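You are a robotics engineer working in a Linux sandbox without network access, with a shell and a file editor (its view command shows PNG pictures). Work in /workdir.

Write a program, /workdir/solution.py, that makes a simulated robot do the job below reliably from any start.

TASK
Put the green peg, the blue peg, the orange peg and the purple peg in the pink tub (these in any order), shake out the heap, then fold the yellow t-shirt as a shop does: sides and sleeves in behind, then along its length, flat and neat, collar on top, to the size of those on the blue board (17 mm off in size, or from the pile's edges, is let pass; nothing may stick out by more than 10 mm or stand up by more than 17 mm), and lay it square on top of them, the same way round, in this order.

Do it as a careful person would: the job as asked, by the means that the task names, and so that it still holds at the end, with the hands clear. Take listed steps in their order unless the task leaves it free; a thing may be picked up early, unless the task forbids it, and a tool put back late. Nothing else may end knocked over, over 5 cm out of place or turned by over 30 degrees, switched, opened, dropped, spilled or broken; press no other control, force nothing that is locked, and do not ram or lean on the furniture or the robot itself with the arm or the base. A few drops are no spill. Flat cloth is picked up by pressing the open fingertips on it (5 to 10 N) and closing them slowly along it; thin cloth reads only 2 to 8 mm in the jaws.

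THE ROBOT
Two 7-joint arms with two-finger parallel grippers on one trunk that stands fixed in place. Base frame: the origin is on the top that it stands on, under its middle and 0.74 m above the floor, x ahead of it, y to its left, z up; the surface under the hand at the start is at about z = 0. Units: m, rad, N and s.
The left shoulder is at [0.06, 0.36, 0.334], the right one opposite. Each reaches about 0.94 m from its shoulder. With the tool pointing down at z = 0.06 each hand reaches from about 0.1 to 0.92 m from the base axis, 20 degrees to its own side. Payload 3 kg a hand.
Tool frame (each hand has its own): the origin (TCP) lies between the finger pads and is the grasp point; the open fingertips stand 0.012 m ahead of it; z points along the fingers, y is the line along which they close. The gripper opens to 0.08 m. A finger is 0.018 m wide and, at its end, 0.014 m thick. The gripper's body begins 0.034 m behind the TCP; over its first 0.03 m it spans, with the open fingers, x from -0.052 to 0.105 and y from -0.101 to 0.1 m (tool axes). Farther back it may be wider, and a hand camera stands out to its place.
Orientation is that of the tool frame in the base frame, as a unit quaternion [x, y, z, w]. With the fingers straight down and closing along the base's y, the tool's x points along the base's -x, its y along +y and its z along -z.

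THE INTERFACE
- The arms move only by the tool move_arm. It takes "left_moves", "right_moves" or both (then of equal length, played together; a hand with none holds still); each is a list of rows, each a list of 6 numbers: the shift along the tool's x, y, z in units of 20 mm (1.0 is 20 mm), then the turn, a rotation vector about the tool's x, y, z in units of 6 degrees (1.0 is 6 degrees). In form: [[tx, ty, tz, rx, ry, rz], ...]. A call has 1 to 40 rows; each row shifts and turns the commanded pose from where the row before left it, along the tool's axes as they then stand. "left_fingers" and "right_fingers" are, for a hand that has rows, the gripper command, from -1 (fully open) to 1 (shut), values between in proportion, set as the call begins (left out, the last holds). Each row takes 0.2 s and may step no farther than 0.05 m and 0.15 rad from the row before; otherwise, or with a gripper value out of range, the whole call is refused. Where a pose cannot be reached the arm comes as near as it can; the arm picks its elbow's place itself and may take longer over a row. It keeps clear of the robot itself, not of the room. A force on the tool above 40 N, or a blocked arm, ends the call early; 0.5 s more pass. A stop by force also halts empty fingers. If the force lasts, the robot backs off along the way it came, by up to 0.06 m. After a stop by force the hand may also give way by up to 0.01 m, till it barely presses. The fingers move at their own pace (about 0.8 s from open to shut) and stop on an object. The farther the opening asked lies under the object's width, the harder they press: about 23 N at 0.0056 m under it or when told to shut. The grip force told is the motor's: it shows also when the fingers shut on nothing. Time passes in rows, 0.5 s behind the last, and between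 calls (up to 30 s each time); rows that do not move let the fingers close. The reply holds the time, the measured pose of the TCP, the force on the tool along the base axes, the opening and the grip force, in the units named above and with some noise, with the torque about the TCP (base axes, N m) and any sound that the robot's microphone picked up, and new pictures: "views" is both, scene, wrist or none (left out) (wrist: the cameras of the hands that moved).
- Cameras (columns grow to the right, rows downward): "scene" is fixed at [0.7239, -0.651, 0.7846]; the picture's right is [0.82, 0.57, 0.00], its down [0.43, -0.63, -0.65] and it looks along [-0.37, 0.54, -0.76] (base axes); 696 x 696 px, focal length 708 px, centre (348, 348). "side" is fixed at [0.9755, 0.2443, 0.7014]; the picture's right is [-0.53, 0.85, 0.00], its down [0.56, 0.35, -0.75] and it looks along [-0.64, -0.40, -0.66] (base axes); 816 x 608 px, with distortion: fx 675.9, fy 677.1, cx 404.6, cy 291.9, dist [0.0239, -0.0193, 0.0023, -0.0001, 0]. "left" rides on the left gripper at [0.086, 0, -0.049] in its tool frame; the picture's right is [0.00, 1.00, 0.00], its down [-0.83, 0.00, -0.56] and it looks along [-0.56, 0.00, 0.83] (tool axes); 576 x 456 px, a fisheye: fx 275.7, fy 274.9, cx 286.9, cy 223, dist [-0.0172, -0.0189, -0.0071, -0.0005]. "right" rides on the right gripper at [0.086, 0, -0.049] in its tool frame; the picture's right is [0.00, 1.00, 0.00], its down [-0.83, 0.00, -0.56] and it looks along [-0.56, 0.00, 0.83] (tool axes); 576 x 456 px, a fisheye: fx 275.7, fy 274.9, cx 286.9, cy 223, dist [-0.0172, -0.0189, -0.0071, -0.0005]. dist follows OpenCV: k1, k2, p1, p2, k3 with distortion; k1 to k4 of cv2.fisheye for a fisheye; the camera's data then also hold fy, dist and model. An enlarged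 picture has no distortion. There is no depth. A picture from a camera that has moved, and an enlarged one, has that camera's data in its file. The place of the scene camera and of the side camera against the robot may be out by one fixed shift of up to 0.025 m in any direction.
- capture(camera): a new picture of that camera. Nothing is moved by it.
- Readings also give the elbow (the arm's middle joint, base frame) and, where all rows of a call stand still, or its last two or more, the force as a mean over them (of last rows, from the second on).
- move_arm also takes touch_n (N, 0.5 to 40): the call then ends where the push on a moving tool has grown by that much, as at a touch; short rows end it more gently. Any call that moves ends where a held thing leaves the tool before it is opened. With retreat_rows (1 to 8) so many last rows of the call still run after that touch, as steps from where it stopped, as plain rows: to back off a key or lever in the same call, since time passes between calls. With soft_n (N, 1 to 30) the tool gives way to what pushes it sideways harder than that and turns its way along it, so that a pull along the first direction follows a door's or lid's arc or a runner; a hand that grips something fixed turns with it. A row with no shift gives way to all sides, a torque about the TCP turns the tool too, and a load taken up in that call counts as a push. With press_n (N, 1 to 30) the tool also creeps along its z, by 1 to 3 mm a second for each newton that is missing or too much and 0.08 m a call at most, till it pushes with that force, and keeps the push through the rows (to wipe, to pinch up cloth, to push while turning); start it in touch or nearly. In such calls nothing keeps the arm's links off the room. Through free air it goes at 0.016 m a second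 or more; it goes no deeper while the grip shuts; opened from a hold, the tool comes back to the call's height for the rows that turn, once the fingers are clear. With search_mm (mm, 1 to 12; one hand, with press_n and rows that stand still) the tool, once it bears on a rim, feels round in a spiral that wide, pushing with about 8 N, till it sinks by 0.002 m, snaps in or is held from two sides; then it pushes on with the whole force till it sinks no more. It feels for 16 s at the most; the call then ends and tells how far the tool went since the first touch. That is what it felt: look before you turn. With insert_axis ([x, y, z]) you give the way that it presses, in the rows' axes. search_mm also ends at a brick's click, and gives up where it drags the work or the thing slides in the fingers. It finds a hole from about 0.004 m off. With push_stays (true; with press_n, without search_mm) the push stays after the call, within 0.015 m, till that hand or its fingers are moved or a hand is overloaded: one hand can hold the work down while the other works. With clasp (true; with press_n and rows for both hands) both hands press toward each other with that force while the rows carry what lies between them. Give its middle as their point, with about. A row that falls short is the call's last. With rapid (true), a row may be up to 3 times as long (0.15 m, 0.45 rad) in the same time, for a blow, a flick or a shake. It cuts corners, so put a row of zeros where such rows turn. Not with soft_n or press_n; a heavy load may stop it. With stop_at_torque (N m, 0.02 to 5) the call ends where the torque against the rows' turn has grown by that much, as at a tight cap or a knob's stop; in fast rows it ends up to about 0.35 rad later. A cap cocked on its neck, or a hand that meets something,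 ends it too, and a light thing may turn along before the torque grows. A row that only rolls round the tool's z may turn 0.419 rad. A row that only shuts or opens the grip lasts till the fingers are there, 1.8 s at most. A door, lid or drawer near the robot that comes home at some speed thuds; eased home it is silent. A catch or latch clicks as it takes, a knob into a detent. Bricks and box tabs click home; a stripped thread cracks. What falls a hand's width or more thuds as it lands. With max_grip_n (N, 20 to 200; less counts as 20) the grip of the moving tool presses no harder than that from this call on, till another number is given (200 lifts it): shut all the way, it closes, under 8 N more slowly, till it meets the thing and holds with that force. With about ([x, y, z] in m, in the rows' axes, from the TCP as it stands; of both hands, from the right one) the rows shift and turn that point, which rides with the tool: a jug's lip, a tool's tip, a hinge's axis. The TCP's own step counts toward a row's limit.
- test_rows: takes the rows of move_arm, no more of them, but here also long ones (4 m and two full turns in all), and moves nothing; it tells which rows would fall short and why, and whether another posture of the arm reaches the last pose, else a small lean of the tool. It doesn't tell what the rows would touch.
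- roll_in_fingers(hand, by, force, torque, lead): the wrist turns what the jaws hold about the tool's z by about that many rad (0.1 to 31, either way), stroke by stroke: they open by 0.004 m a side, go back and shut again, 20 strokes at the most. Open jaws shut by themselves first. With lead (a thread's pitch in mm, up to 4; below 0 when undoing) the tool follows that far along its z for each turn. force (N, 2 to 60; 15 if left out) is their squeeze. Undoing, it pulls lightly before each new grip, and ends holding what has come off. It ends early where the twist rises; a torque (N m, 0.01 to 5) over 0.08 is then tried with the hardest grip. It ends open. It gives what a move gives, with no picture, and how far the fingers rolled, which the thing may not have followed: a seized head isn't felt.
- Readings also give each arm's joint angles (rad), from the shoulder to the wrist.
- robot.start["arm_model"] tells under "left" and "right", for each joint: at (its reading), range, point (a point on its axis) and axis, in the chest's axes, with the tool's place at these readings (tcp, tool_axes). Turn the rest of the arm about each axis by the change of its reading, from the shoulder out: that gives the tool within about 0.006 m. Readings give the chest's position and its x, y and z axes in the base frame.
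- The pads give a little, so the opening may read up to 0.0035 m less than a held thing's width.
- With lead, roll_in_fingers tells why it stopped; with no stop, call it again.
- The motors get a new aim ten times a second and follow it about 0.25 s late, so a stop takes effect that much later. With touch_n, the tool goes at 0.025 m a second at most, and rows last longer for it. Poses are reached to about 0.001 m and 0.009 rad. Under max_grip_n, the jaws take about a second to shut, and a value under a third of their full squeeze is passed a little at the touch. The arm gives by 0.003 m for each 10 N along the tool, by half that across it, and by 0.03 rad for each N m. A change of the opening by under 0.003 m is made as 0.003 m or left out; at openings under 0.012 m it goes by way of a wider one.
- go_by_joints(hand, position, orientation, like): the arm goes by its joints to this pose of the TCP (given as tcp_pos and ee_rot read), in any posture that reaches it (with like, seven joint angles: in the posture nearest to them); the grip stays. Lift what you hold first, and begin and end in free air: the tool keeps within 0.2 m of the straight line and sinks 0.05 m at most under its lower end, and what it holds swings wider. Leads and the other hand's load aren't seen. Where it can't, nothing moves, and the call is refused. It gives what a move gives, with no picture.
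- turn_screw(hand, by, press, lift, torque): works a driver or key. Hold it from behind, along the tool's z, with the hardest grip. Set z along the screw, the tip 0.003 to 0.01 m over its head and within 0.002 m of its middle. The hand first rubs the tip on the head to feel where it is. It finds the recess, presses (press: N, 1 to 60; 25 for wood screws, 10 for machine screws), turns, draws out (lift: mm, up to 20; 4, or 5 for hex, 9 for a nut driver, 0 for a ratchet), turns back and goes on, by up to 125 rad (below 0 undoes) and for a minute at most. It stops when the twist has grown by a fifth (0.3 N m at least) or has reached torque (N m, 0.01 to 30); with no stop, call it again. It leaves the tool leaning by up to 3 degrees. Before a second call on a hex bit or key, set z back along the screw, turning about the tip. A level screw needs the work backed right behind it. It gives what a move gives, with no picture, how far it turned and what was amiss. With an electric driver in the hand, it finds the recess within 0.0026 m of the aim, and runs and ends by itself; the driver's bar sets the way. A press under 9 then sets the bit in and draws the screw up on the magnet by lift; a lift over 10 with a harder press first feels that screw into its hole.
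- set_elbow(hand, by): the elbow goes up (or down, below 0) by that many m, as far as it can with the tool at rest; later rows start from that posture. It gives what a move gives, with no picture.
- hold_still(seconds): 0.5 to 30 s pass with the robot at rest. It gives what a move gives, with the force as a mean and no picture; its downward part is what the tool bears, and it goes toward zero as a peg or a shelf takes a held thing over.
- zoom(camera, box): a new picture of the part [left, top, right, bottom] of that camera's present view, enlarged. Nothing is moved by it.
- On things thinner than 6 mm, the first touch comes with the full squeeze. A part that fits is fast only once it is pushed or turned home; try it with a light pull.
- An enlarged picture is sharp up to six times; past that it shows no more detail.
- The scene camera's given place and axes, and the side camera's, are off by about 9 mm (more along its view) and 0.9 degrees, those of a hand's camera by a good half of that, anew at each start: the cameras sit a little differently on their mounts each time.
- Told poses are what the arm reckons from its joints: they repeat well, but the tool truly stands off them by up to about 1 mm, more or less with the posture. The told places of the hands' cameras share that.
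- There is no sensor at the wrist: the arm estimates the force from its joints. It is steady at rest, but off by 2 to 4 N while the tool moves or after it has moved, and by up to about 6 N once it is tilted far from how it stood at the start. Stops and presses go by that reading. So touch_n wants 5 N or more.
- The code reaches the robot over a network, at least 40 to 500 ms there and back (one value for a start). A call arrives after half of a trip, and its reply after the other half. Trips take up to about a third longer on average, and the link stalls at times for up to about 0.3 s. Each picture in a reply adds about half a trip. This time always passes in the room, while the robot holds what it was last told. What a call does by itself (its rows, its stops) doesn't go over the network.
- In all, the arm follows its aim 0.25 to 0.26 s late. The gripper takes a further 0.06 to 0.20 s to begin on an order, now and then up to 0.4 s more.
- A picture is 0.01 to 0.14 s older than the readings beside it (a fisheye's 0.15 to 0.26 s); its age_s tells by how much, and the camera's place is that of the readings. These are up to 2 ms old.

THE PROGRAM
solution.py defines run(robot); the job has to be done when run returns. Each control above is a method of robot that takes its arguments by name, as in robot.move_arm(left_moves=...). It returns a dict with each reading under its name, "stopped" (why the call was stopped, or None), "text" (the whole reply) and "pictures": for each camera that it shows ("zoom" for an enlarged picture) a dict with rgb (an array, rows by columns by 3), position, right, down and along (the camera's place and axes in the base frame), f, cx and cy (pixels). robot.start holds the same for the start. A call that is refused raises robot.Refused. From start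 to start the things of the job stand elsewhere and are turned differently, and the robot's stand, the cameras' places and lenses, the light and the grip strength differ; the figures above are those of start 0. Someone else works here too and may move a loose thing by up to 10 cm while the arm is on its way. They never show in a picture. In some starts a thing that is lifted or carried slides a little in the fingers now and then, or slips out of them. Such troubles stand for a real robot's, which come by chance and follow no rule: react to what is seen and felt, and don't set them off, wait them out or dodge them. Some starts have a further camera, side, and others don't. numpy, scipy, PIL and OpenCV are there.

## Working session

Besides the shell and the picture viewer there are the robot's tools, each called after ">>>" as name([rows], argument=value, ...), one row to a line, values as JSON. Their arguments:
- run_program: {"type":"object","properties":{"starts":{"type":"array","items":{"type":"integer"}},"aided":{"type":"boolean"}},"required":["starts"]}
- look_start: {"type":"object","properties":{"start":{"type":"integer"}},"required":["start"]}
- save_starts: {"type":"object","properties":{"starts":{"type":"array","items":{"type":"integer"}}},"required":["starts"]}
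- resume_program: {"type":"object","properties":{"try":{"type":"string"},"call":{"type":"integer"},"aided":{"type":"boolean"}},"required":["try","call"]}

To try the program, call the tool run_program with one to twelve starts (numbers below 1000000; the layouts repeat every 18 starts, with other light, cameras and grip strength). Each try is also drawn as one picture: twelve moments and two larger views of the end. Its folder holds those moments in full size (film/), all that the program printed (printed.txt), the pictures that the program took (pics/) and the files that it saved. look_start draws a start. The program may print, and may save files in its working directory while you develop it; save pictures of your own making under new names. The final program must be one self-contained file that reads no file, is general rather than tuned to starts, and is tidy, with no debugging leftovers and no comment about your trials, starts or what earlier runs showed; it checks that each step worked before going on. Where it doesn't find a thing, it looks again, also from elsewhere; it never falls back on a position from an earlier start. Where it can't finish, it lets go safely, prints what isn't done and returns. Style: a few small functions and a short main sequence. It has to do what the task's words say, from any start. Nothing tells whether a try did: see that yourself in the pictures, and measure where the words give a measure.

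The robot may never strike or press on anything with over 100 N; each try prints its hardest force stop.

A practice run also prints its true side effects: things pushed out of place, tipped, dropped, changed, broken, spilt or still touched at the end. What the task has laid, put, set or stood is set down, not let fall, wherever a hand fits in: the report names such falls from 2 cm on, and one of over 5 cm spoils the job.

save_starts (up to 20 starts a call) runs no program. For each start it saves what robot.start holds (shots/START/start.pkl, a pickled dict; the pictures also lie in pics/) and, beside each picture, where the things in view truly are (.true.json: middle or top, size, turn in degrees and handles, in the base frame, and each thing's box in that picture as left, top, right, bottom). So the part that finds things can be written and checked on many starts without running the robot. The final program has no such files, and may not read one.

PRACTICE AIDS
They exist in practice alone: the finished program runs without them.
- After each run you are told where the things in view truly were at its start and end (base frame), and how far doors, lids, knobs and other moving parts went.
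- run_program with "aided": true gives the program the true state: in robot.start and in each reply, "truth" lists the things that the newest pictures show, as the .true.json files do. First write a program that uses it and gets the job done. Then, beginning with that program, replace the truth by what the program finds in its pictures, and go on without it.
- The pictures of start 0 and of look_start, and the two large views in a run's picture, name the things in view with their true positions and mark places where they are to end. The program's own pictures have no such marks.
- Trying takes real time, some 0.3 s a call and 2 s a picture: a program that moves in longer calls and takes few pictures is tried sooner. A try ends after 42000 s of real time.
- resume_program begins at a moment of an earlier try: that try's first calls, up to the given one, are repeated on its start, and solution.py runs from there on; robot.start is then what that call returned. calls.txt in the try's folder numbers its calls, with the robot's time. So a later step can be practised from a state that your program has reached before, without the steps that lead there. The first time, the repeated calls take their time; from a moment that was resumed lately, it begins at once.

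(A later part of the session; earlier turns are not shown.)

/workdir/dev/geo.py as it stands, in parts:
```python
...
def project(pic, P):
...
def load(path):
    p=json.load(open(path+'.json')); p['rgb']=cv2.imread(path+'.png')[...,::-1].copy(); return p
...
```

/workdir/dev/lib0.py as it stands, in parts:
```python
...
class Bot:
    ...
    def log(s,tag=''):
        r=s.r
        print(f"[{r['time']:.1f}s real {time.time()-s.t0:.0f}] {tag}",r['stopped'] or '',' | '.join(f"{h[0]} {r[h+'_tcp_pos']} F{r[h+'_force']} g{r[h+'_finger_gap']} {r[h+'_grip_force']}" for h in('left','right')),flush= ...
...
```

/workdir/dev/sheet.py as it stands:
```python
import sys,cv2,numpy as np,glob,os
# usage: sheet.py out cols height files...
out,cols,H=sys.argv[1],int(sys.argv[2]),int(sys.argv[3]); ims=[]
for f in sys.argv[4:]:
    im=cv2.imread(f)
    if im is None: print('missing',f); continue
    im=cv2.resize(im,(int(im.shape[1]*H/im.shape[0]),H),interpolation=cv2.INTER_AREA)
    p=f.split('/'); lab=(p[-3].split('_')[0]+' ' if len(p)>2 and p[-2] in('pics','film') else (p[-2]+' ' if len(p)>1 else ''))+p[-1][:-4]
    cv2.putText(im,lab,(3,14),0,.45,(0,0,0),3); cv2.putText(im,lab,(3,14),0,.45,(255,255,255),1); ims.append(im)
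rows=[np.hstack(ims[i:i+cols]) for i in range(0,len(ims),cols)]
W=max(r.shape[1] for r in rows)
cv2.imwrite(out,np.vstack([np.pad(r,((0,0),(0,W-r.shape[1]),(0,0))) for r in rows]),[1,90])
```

View /workdir/dev/v/a.jpg

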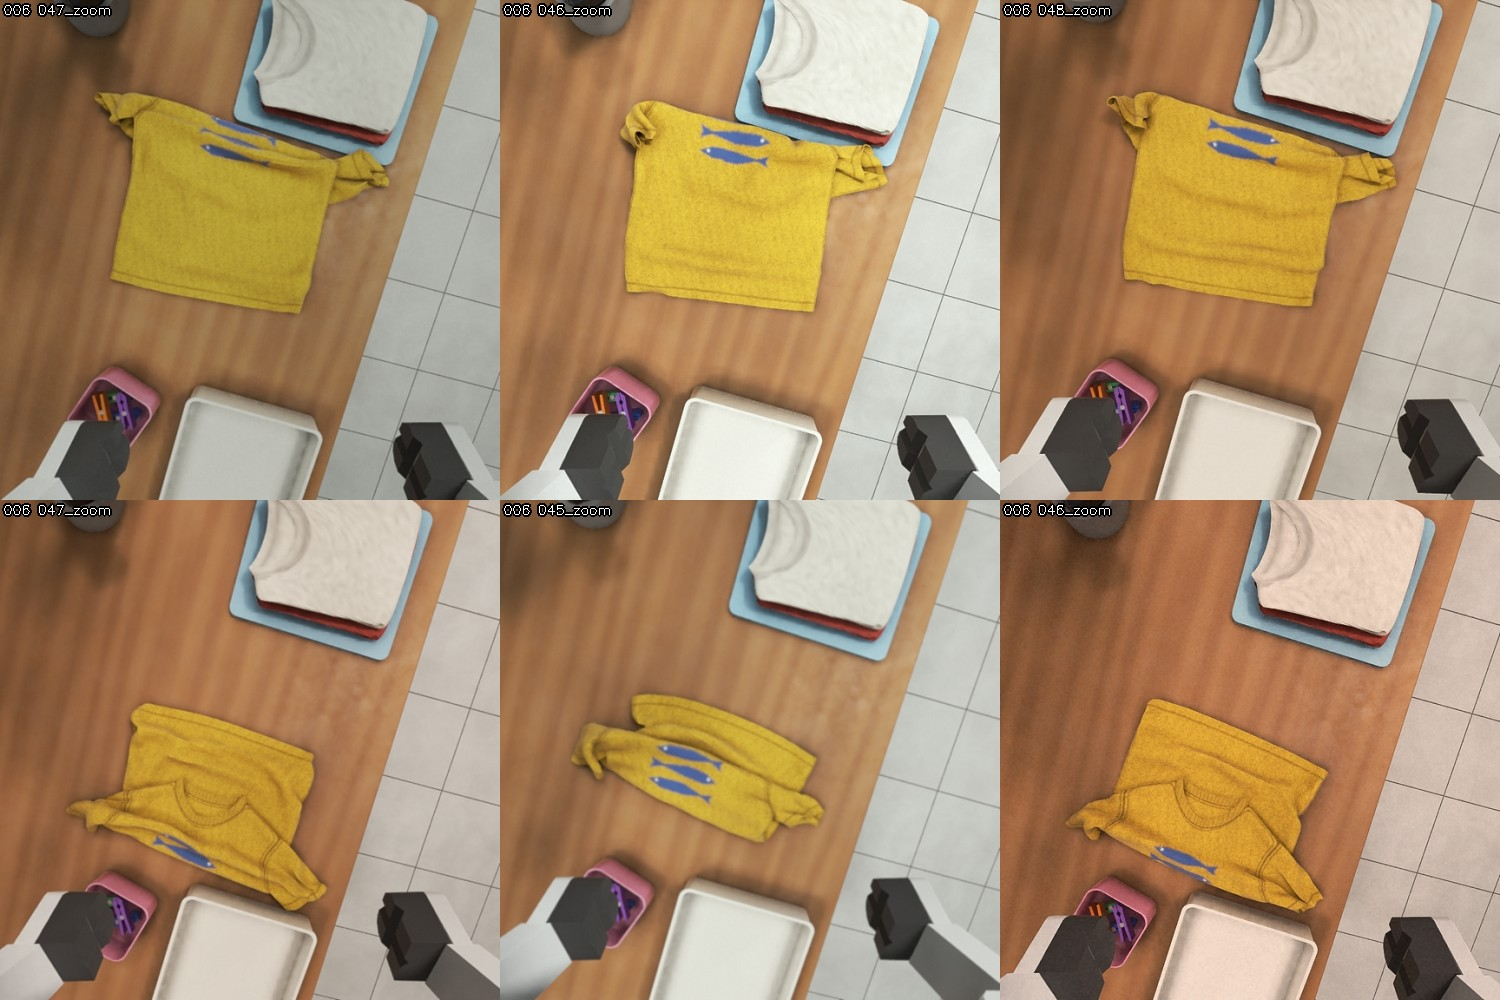

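```bash
cd /workdir
f=""; for s in 72 90; do f="$f $(ls runs/006_start$s/pics/*_side.png | sed -n 2p) $(ls runs/006_start$s/pics/*_scene.png | sed -n 3p) $(ls runs/006_start$s/film/* | sed -n 11p)"; done; python3 dev/sheet.py dev/v/a.jpg 3 400 $f
cd dev; cat > colstat.py <<'EOF'
from geo import *
import glob
S={}
for d in sorted(glob.glob('../runs/004_start*')):
    out=pickle.load(open(d+'/survey.pkl','rb'))
    T={t['name']:t for r in out for t in r['truth']}
    for c in ('left','right'):
        p=out[0]['pictures'][c]; im=cv2.GaussianBlur(p['rgb'],(0,0),0.8).astype(float)+8
        def smp(P,best=False):
            u,v=project(p,np.array(P)); u,v=int(round(float(u))),int(round(float(v)))
            w=im[v-2:v+3,u-2:u+3].reshape(-1,3) if not best else im[v-5:v+6,u-5:u+6].reshape(-1,3)
            l=np.log(w); ab=np.c_[l[:,0]-l[:,1],l[:,1]-l[:,2],l[:,1]]
            if best: ab=ab[np.argsort(-np.linalg.norm(ab[:,:2]-tab[:2],axis=1)*(np.linalg.norm(ab[:,:2],axis=1)>0.4))[:12]]
            return np.median(ab,0)
        tab=smp([0.3,-0.1 if 'start23' not in d else 0.2,0]); S.setdefault('table',[]).append(tab)
        wh=smp(T['washing basin']['centre'][:2]+[0.005]) if 'washing basin' in T else np.zeros(3)
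        S.setdefault('basin',[]).append(wh)
        for n,t in T.items():
            if 'peg' in n: S.setdefault(n,[]).append(smp(t['centre'],True))
            elif n in('yellow t-shirt','pink tub','folded white t-shirt'): S.setdefault(n,[]).append(smp(t['centre']))
        if 'laundry board' in T:
            t=T['laundry board']; a=np.radians(t['yaw']+90); S.setdefault('board',[]).append(smp(np.array(t['centre'])+0.123*np.array([np.cos(a),np.sin(a),0])*(1 if c=='right' else -1)))
for n,v in S.items():
    v=np.array(v); print(f'{n:22s}',' '.join(f'{v[:,i].min():5.2f} {np.median(v[:,i]):5.2f} {v[:,i].max():5.2f} |' for i in range(3)))
EOF
python3 colstat.py
```

```text
table                   0.25  0.30  0.36 |  0.29  0.35  0.41 |  4.47  4.84  5.08 |
basin                  -0.04  0.00  0.03 | -0.01  0.01  0.06 |  0.00  5.37  5.57 |
green peg              -0.85 -0.73 -0.08 |  0.22  0.52  0.60 |  4.69  4.88  5.12 |
blue peg               -0.47 -0.24  0.33 | -0.59 -0.45  0.33 |  4.18  4.56  4.98 |
orange peg              0.35  0.51  0.59 |  0.34  0.62  0.96 |  4.17  4.52  4.80 |
purple peg              0.32  0.42  0.52 | -0.64 -0.59 -0.36 |  3.96  4.30  4.72 |
yellow t-shirt          0.21  0.24  0.31 |  0.84  0.97  1.04 |  4.33  4.88  5.20 |
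folded white t-shirt   -0.04  0.00  0.03 |  0.00  0.04  0.07 |  5.08  5.38  5.53 |
pink tub                0.32  0.38  0.46 | -0.23 -0.16 -0.10 |  4.72  4.97  5.13 |
board                  -0.27 -0.16  0.24 | -0.16 -0.07  0.23 |  4.65  5.11  5.39 |
```

View /workdir/dev/v/a.jpg

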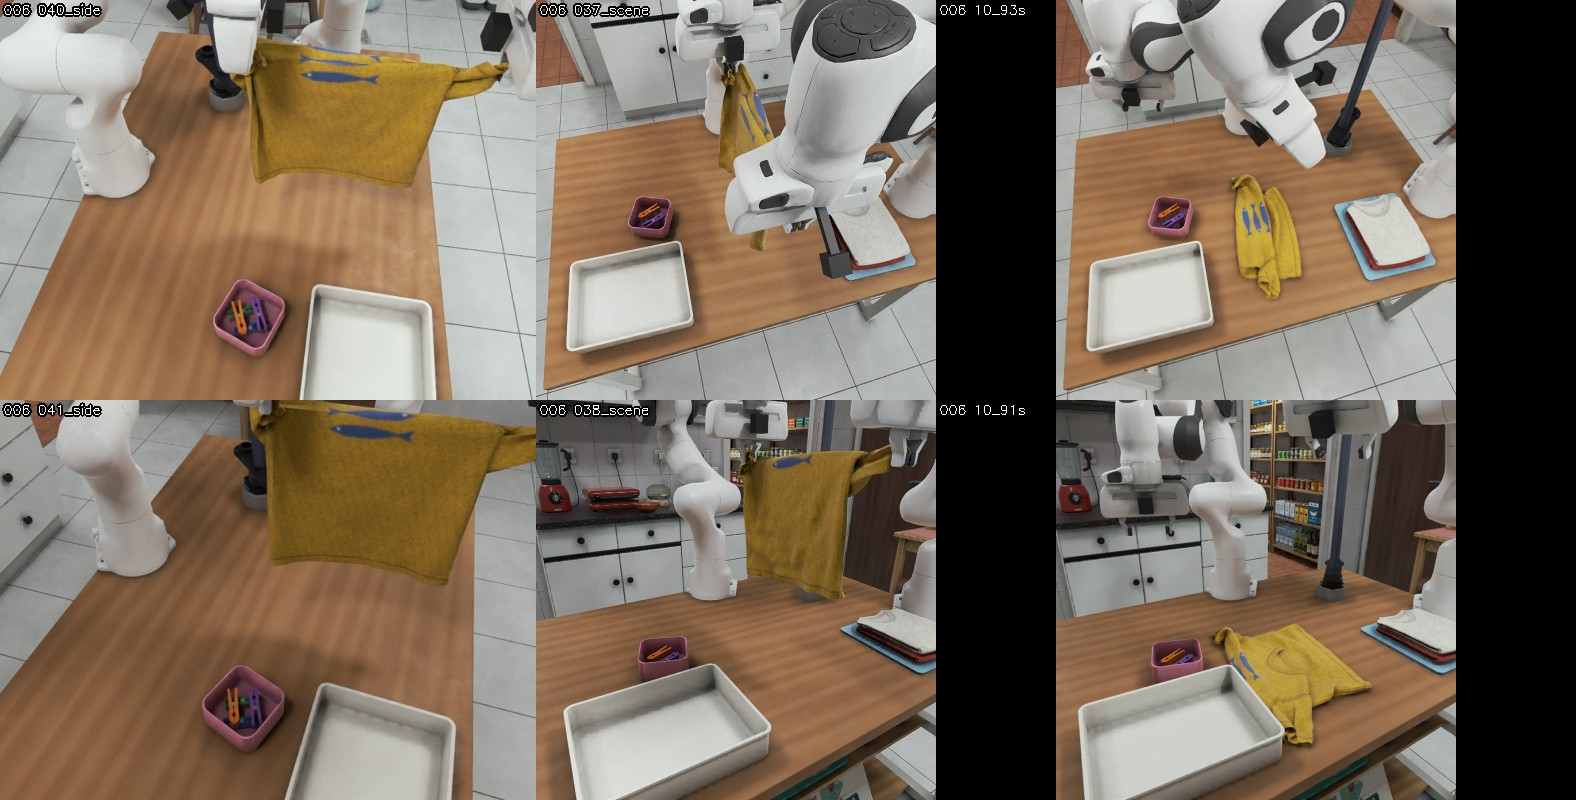

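```bash
cd /workdir; ls dev runs; cat dev/lib0.py
```

```text
dev:
colstat.py
e2.py
e3.py
e4.py
e5.py
fake.py
geo.py
lib0.py
sheet.py
v

runs:
002_start0
003_start0
004_start18
004_start21
004_start22
004_start23
004_start26
004_start29
004_start31
004_start35
005_start0
005_start18
005_start36
005_start54
005_start72
005_start90
006_start0
006_start18
006_start36
006_start54
006_start72
006_start90
import numpy as np, time, os, pickle, sys, cv2
from scipy.spatial.transform import Rotation as Rot, Slerp
A=lambda *v: np.array(v,float)
DOWN=Rot.from_quat([0,1,0,0])
CAM=A(0.086,0,-0.049)
def down(yaw=0,pitch=0,roll=0):
    return Rot.from_euler('z',yaw,degrees=True)*Rot.from_euler('y',pitch,degrees=True)*Rot.from_euler('x',roll,degrees=True)*DOWN
def gapcmd(g): return float(np.clip(1-2*g/0.08,-1,1))
class Bot:
    def __init__(s,robot):
        s.robot=robot; s.r=robot.start; s.t0=time.time(); s.cmd={}
        for h in('left','right'): s.cmd[h]=s.pose(h)
    def pose(s,h): return np.array(s.r[h+'_tcp_pos']),Rot.from_quat(s.r[h+'_ee_rot'])
    def log(s,tag=''):
        r=s.r
        print(f"[{r['time']:.1f}s real {time.time()-s.t0:.0f}] {tag}",r['stopped'] or '',' | '.join(f"{h[0]} {r[h+'_tcp_pos']} F{r[h+'_force']} g{r[h+'_finger_gap']} {r[h+'_grip_force']}" for h in('left','right')),flush=True)
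    def play(s,paths,fingers=None,tag='',**kw):
        n=max(len(p) for p in paths.values())
        for i in range(0,n,40):
            a=dict(kw)
            if i+40<n: a.pop('views',None)
            for h,path in paths.items():
                path=path+[path[-1]]*(n-len(path))
                p,R=s.cmd[h]; rows=[]
                for q,S in path[i:i+40]:
                    rows.append([float(v) for v in (*(R.inv().apply(q-p)/0.02),*((R.inv()*S).as_rotvec()/np.radians(6)))]); p,R=q,S
                a[h+'_moves']=rows; s.cmd[h]=(p,R)
                if fingers and h in fingers: a[h+'_fingers']=gapcmd(fingers[h])
            s.r=s.robot.move_arm(**a)
            err={h:np.round(1000*(s.pose(h)[0]-s.cmd[h][0]),1).tolist() for h in paths}
            s.log(f'{tag} err{err}')
            extra=[l for l in s.r['text'].split('\n') if l.split(':')[0].split('_')[-1] not in('time','pos','rot','force','torque','gap','joint angles','elbow','chest position','chest axes','mean force') and 'joints allow' not in l]
            if extra: print('    ',extra)
            for h in paths: s.cmd[h]=s.pose(h)
            if s.r['stopped']: break
        return s.r
    def line(s,a,b,n):
        d=(a[1].inv()*b[1]).as_rotvec()
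        return [(a[0]+(b[0]-a[0])*k/n,a[1]*Rot.from_rotvec(d*k/n)) for k in range(1,n+1)]
    def go(s,*legs,step=0.04,turn=0.14,rest=0,**kw):
        cur=dict(s.cmd); paths={h:[] for l in legs for h in l}
        for l in legs:
            l={h:(np.array(v[0],float),v[1] if v[1] is not None else cur[h][1]) for h,v in l.items()}
            n=max(1,int(np.ceil(max(max(np.linalg.norm(p-cur[h][0])/step,(cur[h][1].inv()*R).magnitude()/turn) for h,(p,R) in l.items()))))
            for h in paths:
                b=l.get(h,cur[h]); paths[h]+=s.line(cur[h],b,n); cur[h]=b
        for h in paths: paths[h]+=[paths[h][-1]]*rest
        return s.play(paths,**kw)
    def stay(s,hands,n,**kw): return s.play({h:[s.cmd[h]]*n for h in hands},**kw)
    def shirt(s):
        t=[t for t in s.r.get('truth',[]) if t['name']=='yellow t-shirt']
        if t: print('   SHIRT',{k:v for k,v in t[0].items() if k not in('name','box')})
        return t[0] if t else None
    def cap(s,*cams):
        for c in cams:
            z=s.robot.capture(camera=c)
            if 'truth' in z: s.r['truth']=z['truth']
        return z['pictures'][c]
def campose(pos,R): return np.array(pos)-R.apply(CAM),R
def lane(): return int(os.getcwd().split('start')[-1])//18%6
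def unit(v): v=np.array(v,float); return v/np.linalg.norm(v)
def ang(v): return np.degrees(np.arctan2(v[1],v[0]))
def P(xy,z): return A(xy[0],xy[1],z)
SH={'left':A(0.06,0.36,0.334),'right':A(0.06,-0.36,0.334)}
def wrap(a): return (a+180)%360-180
def reach(h,p,R):
    z=R.apply([0,0,1]); f=p-0.207*z-SH[h]; r=unit([f[0],f[1],0]); r=unit(r-z*(r@z))
    d=np.linalg.norm(f-0.088*r); x=R.apply([-1,0,0]); rel=wrap(ang(x)-ang(f)-(-47 if h=='left' else 45))
    return d,rel
def yaw_for(h,xy,close_dir,prefer=None):
    y=ang(close_dir)-90; mid=ang(np.array(xy[:2])-SH[h][:2])+(-47 if h=='left' else 45)
    if prefer is not None:
        c=[v for v in (y,y+180) if abs(wrap(v-mid))<150]
        return min(c,key=lambda v:abs(wrap(v-prefer)))
    return min((y,y+180),key=lambda v:abs(wrap(v-mid)))
def dirv(a): return A(np.cos(np.radians(a)),np.sin(np.radians(a)))
def UV(u,v): return A(u-v,u+v)/np.sqrt(2)
def _go(s,*legs,step=0.049,turn=0.148,rest=0,**kw):
    cur=dict(s.cmd); paths={h:[] for l in legs for h in l}
    for l in legs:
        l={h:(np.array(v[0],float),v[1] if v[1] is not None else cur[h][1]) for h,v in l.items()}
        for n in range(1,200):
            seg={h:_line(h,cur[h],l.get(h,cur[h]),n) for h in paths}
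            if all(np.linalg.norm(b[0]-a[0])<=step and (a[1].inv()*b[1]).magnitude()<=turn for h in paths for a,b in zip([cur[h]]+seg[h],seg[h])): break
        for h in paths: paths[h]+=seg[h]; cur[h]=seg[h][-1]
    for h in paths: paths[h]+=[paths[h][-1]]*rest
    return s.play(paths,**kw)
def _line(h,a,b,n):
    def eul(p,R):
        e=(R*DOWN.inv()).as_euler('ZYX',degrees=True); mid=ang(p-SH[h])+(-47 if h=='left' else 45); e[0]=mid+wrap(e[0]-mid); return e
    e0,e1=eul(*a),eul(*b)
    return [(a[0]+(b[0]-a[0])*k/n,down(*(e0+(e1-e0)*k/n))) for k in range(1,n+1)]
Bot.go=_go
def pegs_by_truth(b):
    T={t['name']:t for t in b.robot.start['truth']}; tub=T['pink tub']; h='right'
    for i,n in enumerate(('green','blue','orange','purple')):
        t=T[n+' peg']; c=A(*t['centre'][:2]); R=down(yaw_for(h,c,dirv(t['yaw']+90)))
        b.go({h:(P(b.cmd[h][0],0.12),None)},{h:(P(c,0.12),R)},{h:(P(c,0.05),R)},{h:(P(c,0.017),R)},fingers={h:0.04},tag='peg')
        d=dirv(tub['yaw']+45+90*(i//2)); q=A(*tub['centre'][:2])+d*0.018*(1,-1)[i%2]; S=down(yaw_for(h,q,d))
        b.play({h:[b.cmd[h]]},fingers={h:0},tag='shut')
        b.go({h:(P(c,0.11),R)},{h:(P(q,0.11),S)},{h:(P(q,0.06),S)},{h:(P(q,0.029 if i<2 else 0.041),S)},tag='carry')
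        b.play({h:[b.cmd[h]]},fingers={h:b.r[h+'_finger_gap']+0.008},tag='open',views='wrist' if i in(1,3) else 'none')
    b.go({h:(P(q,0.12),S)})
def pinch(b,pts,gap,z=0.0135,over=0.1,views='none',**kw):
    """pts: hand -> (xy,R)"""
    leg=lambda zz:{h:(P(q,zz),R) for h,(q,R) in pts.items()}
    b.go(leg(over),leg(0.035),leg(z+0.005),leg(z),fingers={h:gap for h in pts},tag='down')
    b.play({h:[b.cmd[h]] for h in pts},fingers={h:0 for h in pts},tag='shut',views=views,**kw)
def letgo(b,hands,gap=0.06,up=0.1):
    b.play({h:[b.cmd[h]]+[(b.cmd[h][0]+[0,0,z],b.cmd[h][1]) for z in np.arange(0.025,up+0.001,0.025)] for h in hands},fingers={h:gap for h in hands},tag='letgo')
```

```bash
cd /workdir; cat dev/e5.py; cat dev/geo.py; cat dev/fake.py; cat dev/sheet.py
```

```text
def shake(b,d):
    base=dict(b.cmd); d=P(d,0)
    seq=[d*0.06+[0,0,0.05],-d*0.05,d*0.06+[0,0,0.05],-d*0.05,d*0.04+[0,0,0.05],d*0,d*0,d*0]
    b.play({h:[(base[h][0]+o,base[h][1]) for o in seq] for h in base},rapid=True,tag='shake')
def look(b,c,zoom=True):
    b.go({'left':campose(P(c+[0.0,0.05],0.56),down(-30,26)),'right':((0.42,-0.45,0.3),down(30))},rest=1,views='both',tag='look'); 
    t=b.shirt()
    if zoom: b.robot.zoom(camera='left',box=[130,70,440,330])
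    return t
def run(robot):
    b=Bot(robot); k=lane(); print('lane',k)
    b.go({'left':((0.42,0.3,0.35),down(-60))})
    pegs_by_truth(b)
    gap=(0.08,0.05,0.06)[k%3]; kw={'max_grip_n':25} if k%2 else {}
    g=A(0.358,-0.507); pinch(b,{'right':(g,down(0))},gap,over=0.16,**kw)
    E=A(0.37,-0.25)
    b.go({'right':(P(g,0.06),None)},{'right':(P((g+E)/2+[-0.01,0],0.12),down(-45))},{'right':(P(E+[0,-0.03],0.06),down(-70))},{'right':(P(E,0.025),None)},tag='pull')
    letgo(b,['right'],up=0.1)
    b.go({'right':campose((0.42,-0.42,0.42),down(30,20))},rest=1,views='wrist'); t=b.shirt()
    c=np.array(t['own_corners'][3][:2]); f=c+A(0.0,0.012)
    pinch(b,{'right':(f,down(yaw_for('right',f,dirv(75)))),'left':(E,down(-70))},gap,over=0.16,views='wrist',**kw)
    u=dirv(45); v=dirv(135); sg=1 if k<3 else -1; v0,v1=(-0.49,-0.17) if sg>0 else (-0.16,-0.50)
    def both(vv,z,w,R=(None,None),uu=0.32): return {'left':(P(UV(uu+w/2,vv),z),R[0]),'right':(P(UV(uu-w/2,vv),z),R[1])}
    b.go({'left':(P(E,0.2),None),'right':(P(f,0.2),None)},{'left':(P(E+[0.03,0.1],0.45),None),'right':(P(f+[-0.08,0.08],0.45),None)},both(-0.36,0.47,0.36,(down(-135),down(45))),views='both',tag='lift'); b.shirt()
    b.go(both(-0.36,0.47,0.52),touch_n=5,step=0.01,views='both',tag='stretch'); b.shirt()
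    w=min(0.46,np.linalg.norm(b.cmd['left'][0]-b.cmd['right'][0])-0.015); print('span',np.linalg.norm(b.cmd['left'][0]-b.cmd['right'][0]))
    b.go(both(-0.36,0.45,w)); shake(b,v); b.shirt(); b.cap('side')
    b.go(both(v0,0.37,w),both(v0+(v1-v0)*0.2,0.29,w),both(v1,0.035,w),step=0.04,tag='lay'); b.shirt()
    letgo(b,['left','right'],0.08,0.125)
    look(b,UV(0.29,-0.33)); b.cap('side')
    b.r=robot.hold_still(seconds=3); b.log('still')
import numpy as np, cv2, json, pickle
def project(pic, P):
    P=np.asarray(P,float); d=P-np.asarray(pic['position'])
    x,y,z=d@np.asarray(pic['right']),d@np.asarray(pic['down']),d@np.asarray(pic['along'])
    m=pic.get('model'); k=pic.get('dist')
    if m=='fisheye':
        r=np.hypot(x,y)+1e-12; t=np.arctan2(r,z); t2=t*t
        s=t*(1+t2*(k[0]+t2*(k[1]+t2*(k[2]+t2*k[3]))))/r
        a,b=x*s,y*s; ok=t<1.15
    else:
        ok=z>0.01; z=np.where(ok,z,1); a,b=x/z,y/z
        if m=='radial':
            r2=a*a+b*b; ok&=r2<1.2; g=1+r2*(k[0]+r2*(k[1]+r2*k[4]))
            a,b=a*g+2*k[2]*a*b+k[3]*(r2+2*a*a), b*g+k[2]*(r2+2*b*b)+2*k[3]*a*b
    u=pic['cx']+pic['f']*a; v=pic['cy']+pic.get('fy',pic['f'])*b
    return np.where(ok,u,-1e4),np.where(ok,v,-1e4)
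def ortho(pic,x0,x1,y0,y1,res,z=0):
    X,Y=np.meshgrid(np.arange(x0,x1,res),np.arange(y0,y1,res),indexing='ij')
    u,v=project(pic,np.dstack([X,Y,np.full_like(X,z)]))
    return cv2.remap(pic['rgb'],u.astype('f4'),v.astype('f4'),cv2.INTER_LINEAR)
def load(path):
    p=json.load(open(path+'.json')); p['rgb']=cv2.imread(path+'.png')[...,::-1].copy(); return p
def grid(im,x0,y0,res,step=0.1):
    im=im.copy()
    for x in np.arange(np.ceil(x0/step)*step,x0+im.shape[0]*res,step):
        r=int((x-x0)/res); cv2.line(im,(0,r),(im.shape[1],r),(255,255,255),1); cv2.putText(im,f'{x:.1f}',(0,r),0,.4,(255,0,0),1)
    for y in np.arange(np.ceil(y0/step)*step,y0+im.shape[1]*res,step):
        c=int((y-y0)/res); cv2.line(im,(c,0),(c,im.shape[0]),(255,255,255),1); cv2.putText(im,f'{y:.1f}',(c,10),0,.4,(255,0,0),1)
    return im
def save(n,im): cv2.imwrite(n,np.ascontiguousarray(im[...,::-1]))
"""dry run: python3 dev/fake.py startnumber  (checks row limits, reach, hand distance; no physics)"""
import sys,os,pickle,runpy,numpy as np
from scipy.spatial.transform import Rotation as Rot
n=int(sys.argv[1]); os.makedirs(f'/tmp/fk_start{n}',exist_ok=True); os.chdir(f'/tmp/fk_start{n}')
import json,glob
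M=runpy.run_path('/workdir/solution.py'); 
SH={'left':np.array([0.06,0.36,0.334]),'right':np.array([0.06,-0.36,0.334])}
def reach(h,p,R):
    z=R.apply([0,0,1]); f=p-0.207*z-SH[h]; r=np.array([f[0],f[1],0]); r-=z*(r@z); r/=np.linalg.norm(r)
    x=R.apply([-1,0,0]); rel=(np.degrees(np.arctan2(x[1],x[0])-np.arctan2(f[1],f[0]))-(-47 if h=='left' else 45)+180)%360-180
    return np.linalg.norm(f-0.088*r),rel
class Robot:
    class Refused(Exception): pass
    def __init__(s):
        s.start=pickle.load(open(f'/workdir/shots/{n%18}/start.pkl','rb')); d={}
        for f in glob.glob(f'/workdir/shots/{n%18}/pics/*.true.json'):
            for t in json.load(open(f))['things']: d[t['name']]=t
        s.start['truth']=list(d.values()); s.r=dict(s.start); s.n=0
    def move_arm(s,**k):
        s.n+=1; r=s.r=dict(s.r); m=3 if k.get('rapid') else 1; tr={}
        L=[len(k[h+'_moves']) for h in SH if h+'_moves' in k]; assert len(set(L))==1 and 1<=L[0]<=40,L
        for h in SH:
            p,R=np.array(r[h+'_tcp_pos']),Rot.from_quat(r[h+'_ee_rot']); tr[h]=[]; bad=None
            for i,row in enumerate(k.get(h+'_moves',[[0]*6]*L[0])):
                t,w=np.array(row[:3])*0.02,np.radians(np.array(row[3:])*6)
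                assert np.linalg.norm(t)<=0.05*m and np.linalg.norm(w)<=0.15*m,('step',s.n,h,i,t,w)
                p=p+R.apply(t); R=R*Rot.from_rotvec(w); d,rel=reach(h,p,R); tr[h].append(p)
                if not 0.185<d<0.705 or abs(rel)>158 or np.hypot(*p[:2])<0.16: bad=bad or (i,p.round(3),round(d,3),round(rel))
            if bad: print('!!REACH',s.n,h,bad)
            r[h+'_tcp_pos']=p.round(4).tolist(); r[h+'_ee_rot']=R.as_quat().tolist()
            if h+'_fingers' in k: assert -1<=k[h+'_fingers']<=1; r[h+'_finger_gap']=max(0.004,0.04*(1-k[h+'_fingers']))
        dm=np.linalg.norm(np.array(tr['left'])-tr['right'],axis=1).min()
        if dm<0.24: print('!!CLOSE',s.n,round(dm,3))
        r['time']+=0.2*L[0]+0.8
        if 'FAKE' in M: M['FAKE'](s)
        return r
    def capture(s,camera): return s.r
    def zoom(s,camera,box): return {'pictures':{'zoom':s.r['pictures'][camera]}}
    def hold_still(s,seconds): return s.r
M['run'](Robot())
import sys,cv2,numpy as np,glob,os
# usage: sheet.py out cols height files...
out,cols,H=sys.argv[1],int(sys.argv[2]),int(sys.argv[3]); ims=[]
for f in sys.argv[4:]:
    im=cv2.imread(f)
    if im is None: print('missing',f); continue
    im=cv2.resize(im,(int(im.shape[1]*H/im.shape[0]),H),interpolation=cv2.INTER_AREA)
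    p=f.split('/'); lab=(p[-3].split('_')[0]+' ' if len(p)>2 and p[-2] in('pics','film') else (p[-2]+' ' if len(p)>1 else ''))+p[-1][:-4]
    cv2.putText(im,lab,(3,14),0,.45,(0,0,0),3); cv2.putText(im,lab,(3,14),0,.45,(255,255,255),1); ims.append(im)
rows=[np.hstack(ims[i:i+cols]) for i in range(0,len(ims),cols)]
W=max(r.shape[1] for r in rows)
cv2.imwrite(out,np.vstack([np.pad(r,((0,0),(0,W-r.shape[1]),(0,0))) for r in rows]),[1,90])
```

```bash
cd /workdir; ls runs/006_start0 runs/006_start0/pics runs/006_start54/pics; cat runs/006_start0/calls.txt | cut -c1-150
```

```text
runs/006_start0:
calls.txt
film
film.png
pics
printed.txt
solution.py

runs/006_start0/pics:
000_left.json
000_left.png
000_right.json
000_right.png
000_scene.json
000_scene.png
000_side.json
000_side.png
013_right.json
013_right.png
025_right.json
025_right.png
033_right.json
033_right.png
036_left.json
036_left.png
036_right.json
036_right.png
038_left.json
038_left.png
038_right.json
038_right.png
038_scene.json
038_scene.png
039_left.json
039_left.png
039_right.json
039_right.png
039_scene.json
039_scene.png
042_side.json
042_side.png
046_left.json
046_left.png
046_right.json
046_right.png
046_scene.json
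046_scene.png
047_zoom.json
047_zoom.png
048_side.json
048_side.png

runs/006_start54/pics:
000_left.json
000_left.png
000_right.json
000_right.png
000_scene.json
000_scene.png
000_side.json
000_side.png
012_right.json
012_right.png
025_right.json
025_right.png
033_right.json
033_right.png
036_left.json
036_left.png
036_right.json
036_right.png
038_left.json
038_left.png
038_right.json
038_right.png
038_scene.json
038_scene.png
039_left.json
039_left.png
039_right.json
039_right.png
039_scene.json
039_scene.png
042_side.json
042_side.png
046_left.json
046_left.png
046_right.json
046_right.png
046_scene.json
046_scene.png
047_zoom.json
047_zoom.png
048_side.json
048_side.png
1 2.5 s move_arm
2 8.6 s move_arm
3 10.0 s move_arm
4 14.0 s move_arm
5 15.8 s move_arm
6 19.4 s move_arm
7 20.8 s move_arm
8 24.5 s move_arm
9 25.7 s move_arm
10 29.9 s move_arm
11 31.4 s move_arm
12 37.4 s move_arm
13 39.1 s move_arm
14 43.9 s move_arm
15 45.4 s move_arm
16 50.0 s move_arm
17 51.8 s move_arm
18 53.1 s move_arm
19 56.2 s move_arm
20 59.3 s move_arm
21 62.5 s move_arm
22 64.9 s move_arm
23 68.6 s move_arm
24 73.0 s move_arm
25 78.8 s move_arm
26 84.1 s move_arm
27 86.4 s move_arm
28 88.0 s move_arm
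29 90.5 s move_arm
30 90.9 s capture
31 95.5 s move_arm
32 98.1 s move_arm
33 101.9 s move_arm
34 102.8 s zoom
35 103.3 s capture
36 107.3 s hold_still
```

View /workdir/runs/006_start0/film.png

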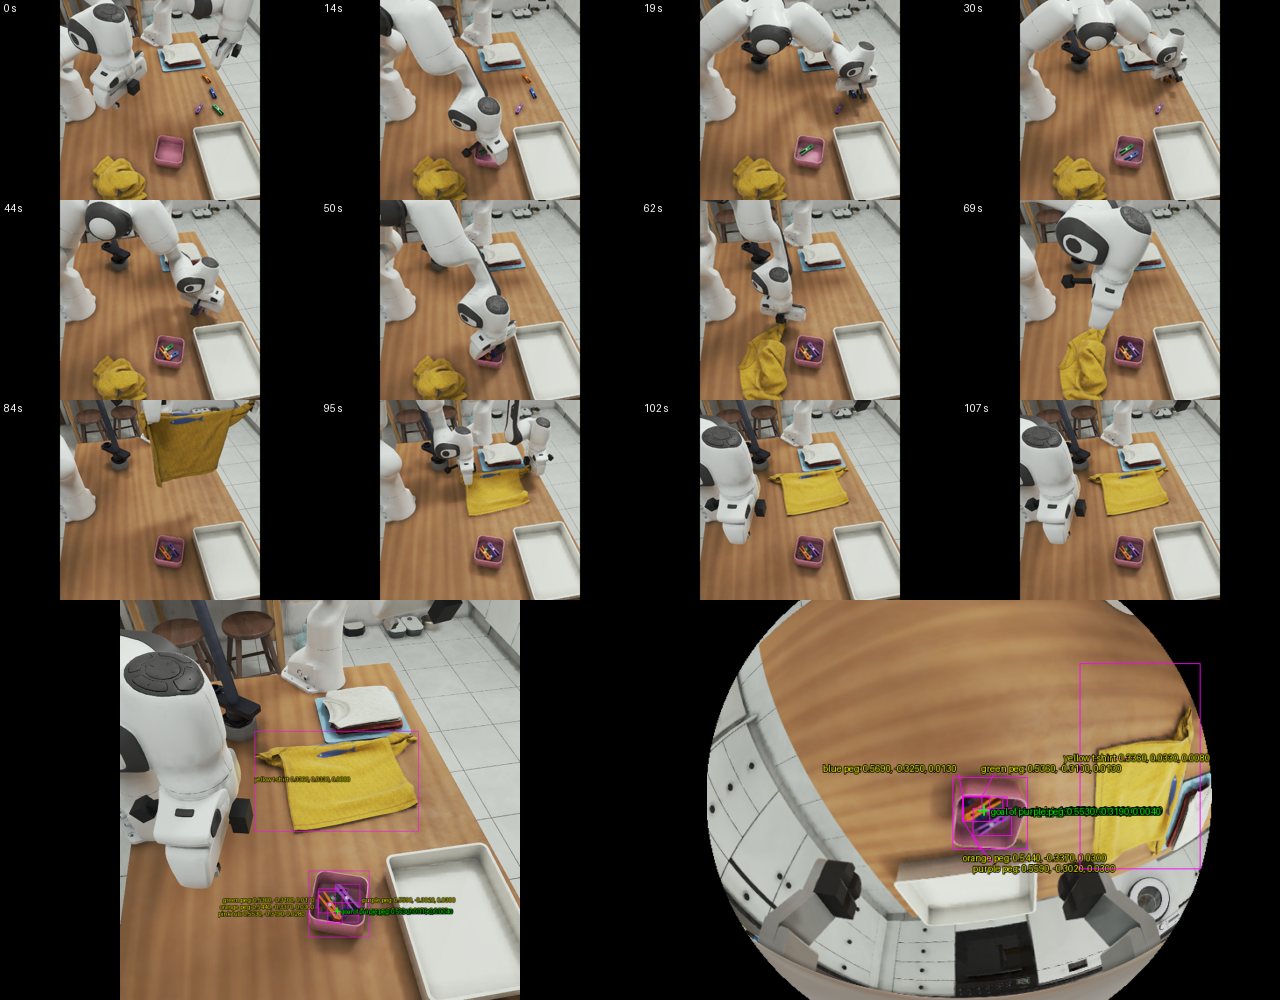

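```bash
cd /workdir; python3 dev/sheet.py dev/v/a.jpg 3 420 runs/006_start{0,18,36,54,72,90}/pics/*zoom.png; grep SHIRT runs/006_start0/printed.txt | tail -2; grep SHIRT runs/006_start54/printed.txt | tail -1
```

```text
   SHIRT {'centre': [0.352, 0.035, 0.014], 'corners': [[0.568, 0.035, 0.012], [0.481, 0.24, 0.042], [0.182, -0.03, 0.028], [0.367, -0.21, 0.01]], 'top_z': 0.059, 'own_corners': [[0.367, -0.21, 0.01], [0.563, 0.036, 0.002], [0.472, 0.23, 0.038], [0.213, -0.03, 0.037]], 'lies_open': 0.58, 'neck': [0.362, 0.022, 0.002]}
   SHIRT {'centre': [0.336, 0.033, 0.008], 'corners': [[0.565, 0.029, 0.013], [0.445, 0.259, 0.004], [0.118, -0.073, 0.014], [0.358, -0.211, 0.008]], 'top_z': 0.036, 'own_corners': [[0.358, -0.211, 0.008], [0.564, 0.03, 0.002], [0.446, 0.246, 0.005], [0.137, -0.055, 0.009]], 'lies_open': 0.64, 'neck': [0.355, 0.019, 0.003]}
   SHIRT {'centre': [0.502, -0.113, 0.01], 'corners': [[0.504, 0.098, 0.011], [0.297, -0.102, 0.005], [0.374, -0.304, 0.005], [0.726, -0.048, 0.005]], 'top_z': 0.048, 'own_corners': [[0.308, -0.104, 0.001], [0.52, 0.083, 0.002], [0.706, 0.005, 0.01], [0.386, -0.285, 0.012]], 'lies_open': 0.56, 'neck': [0.476, -0.08, 0.006]}
```

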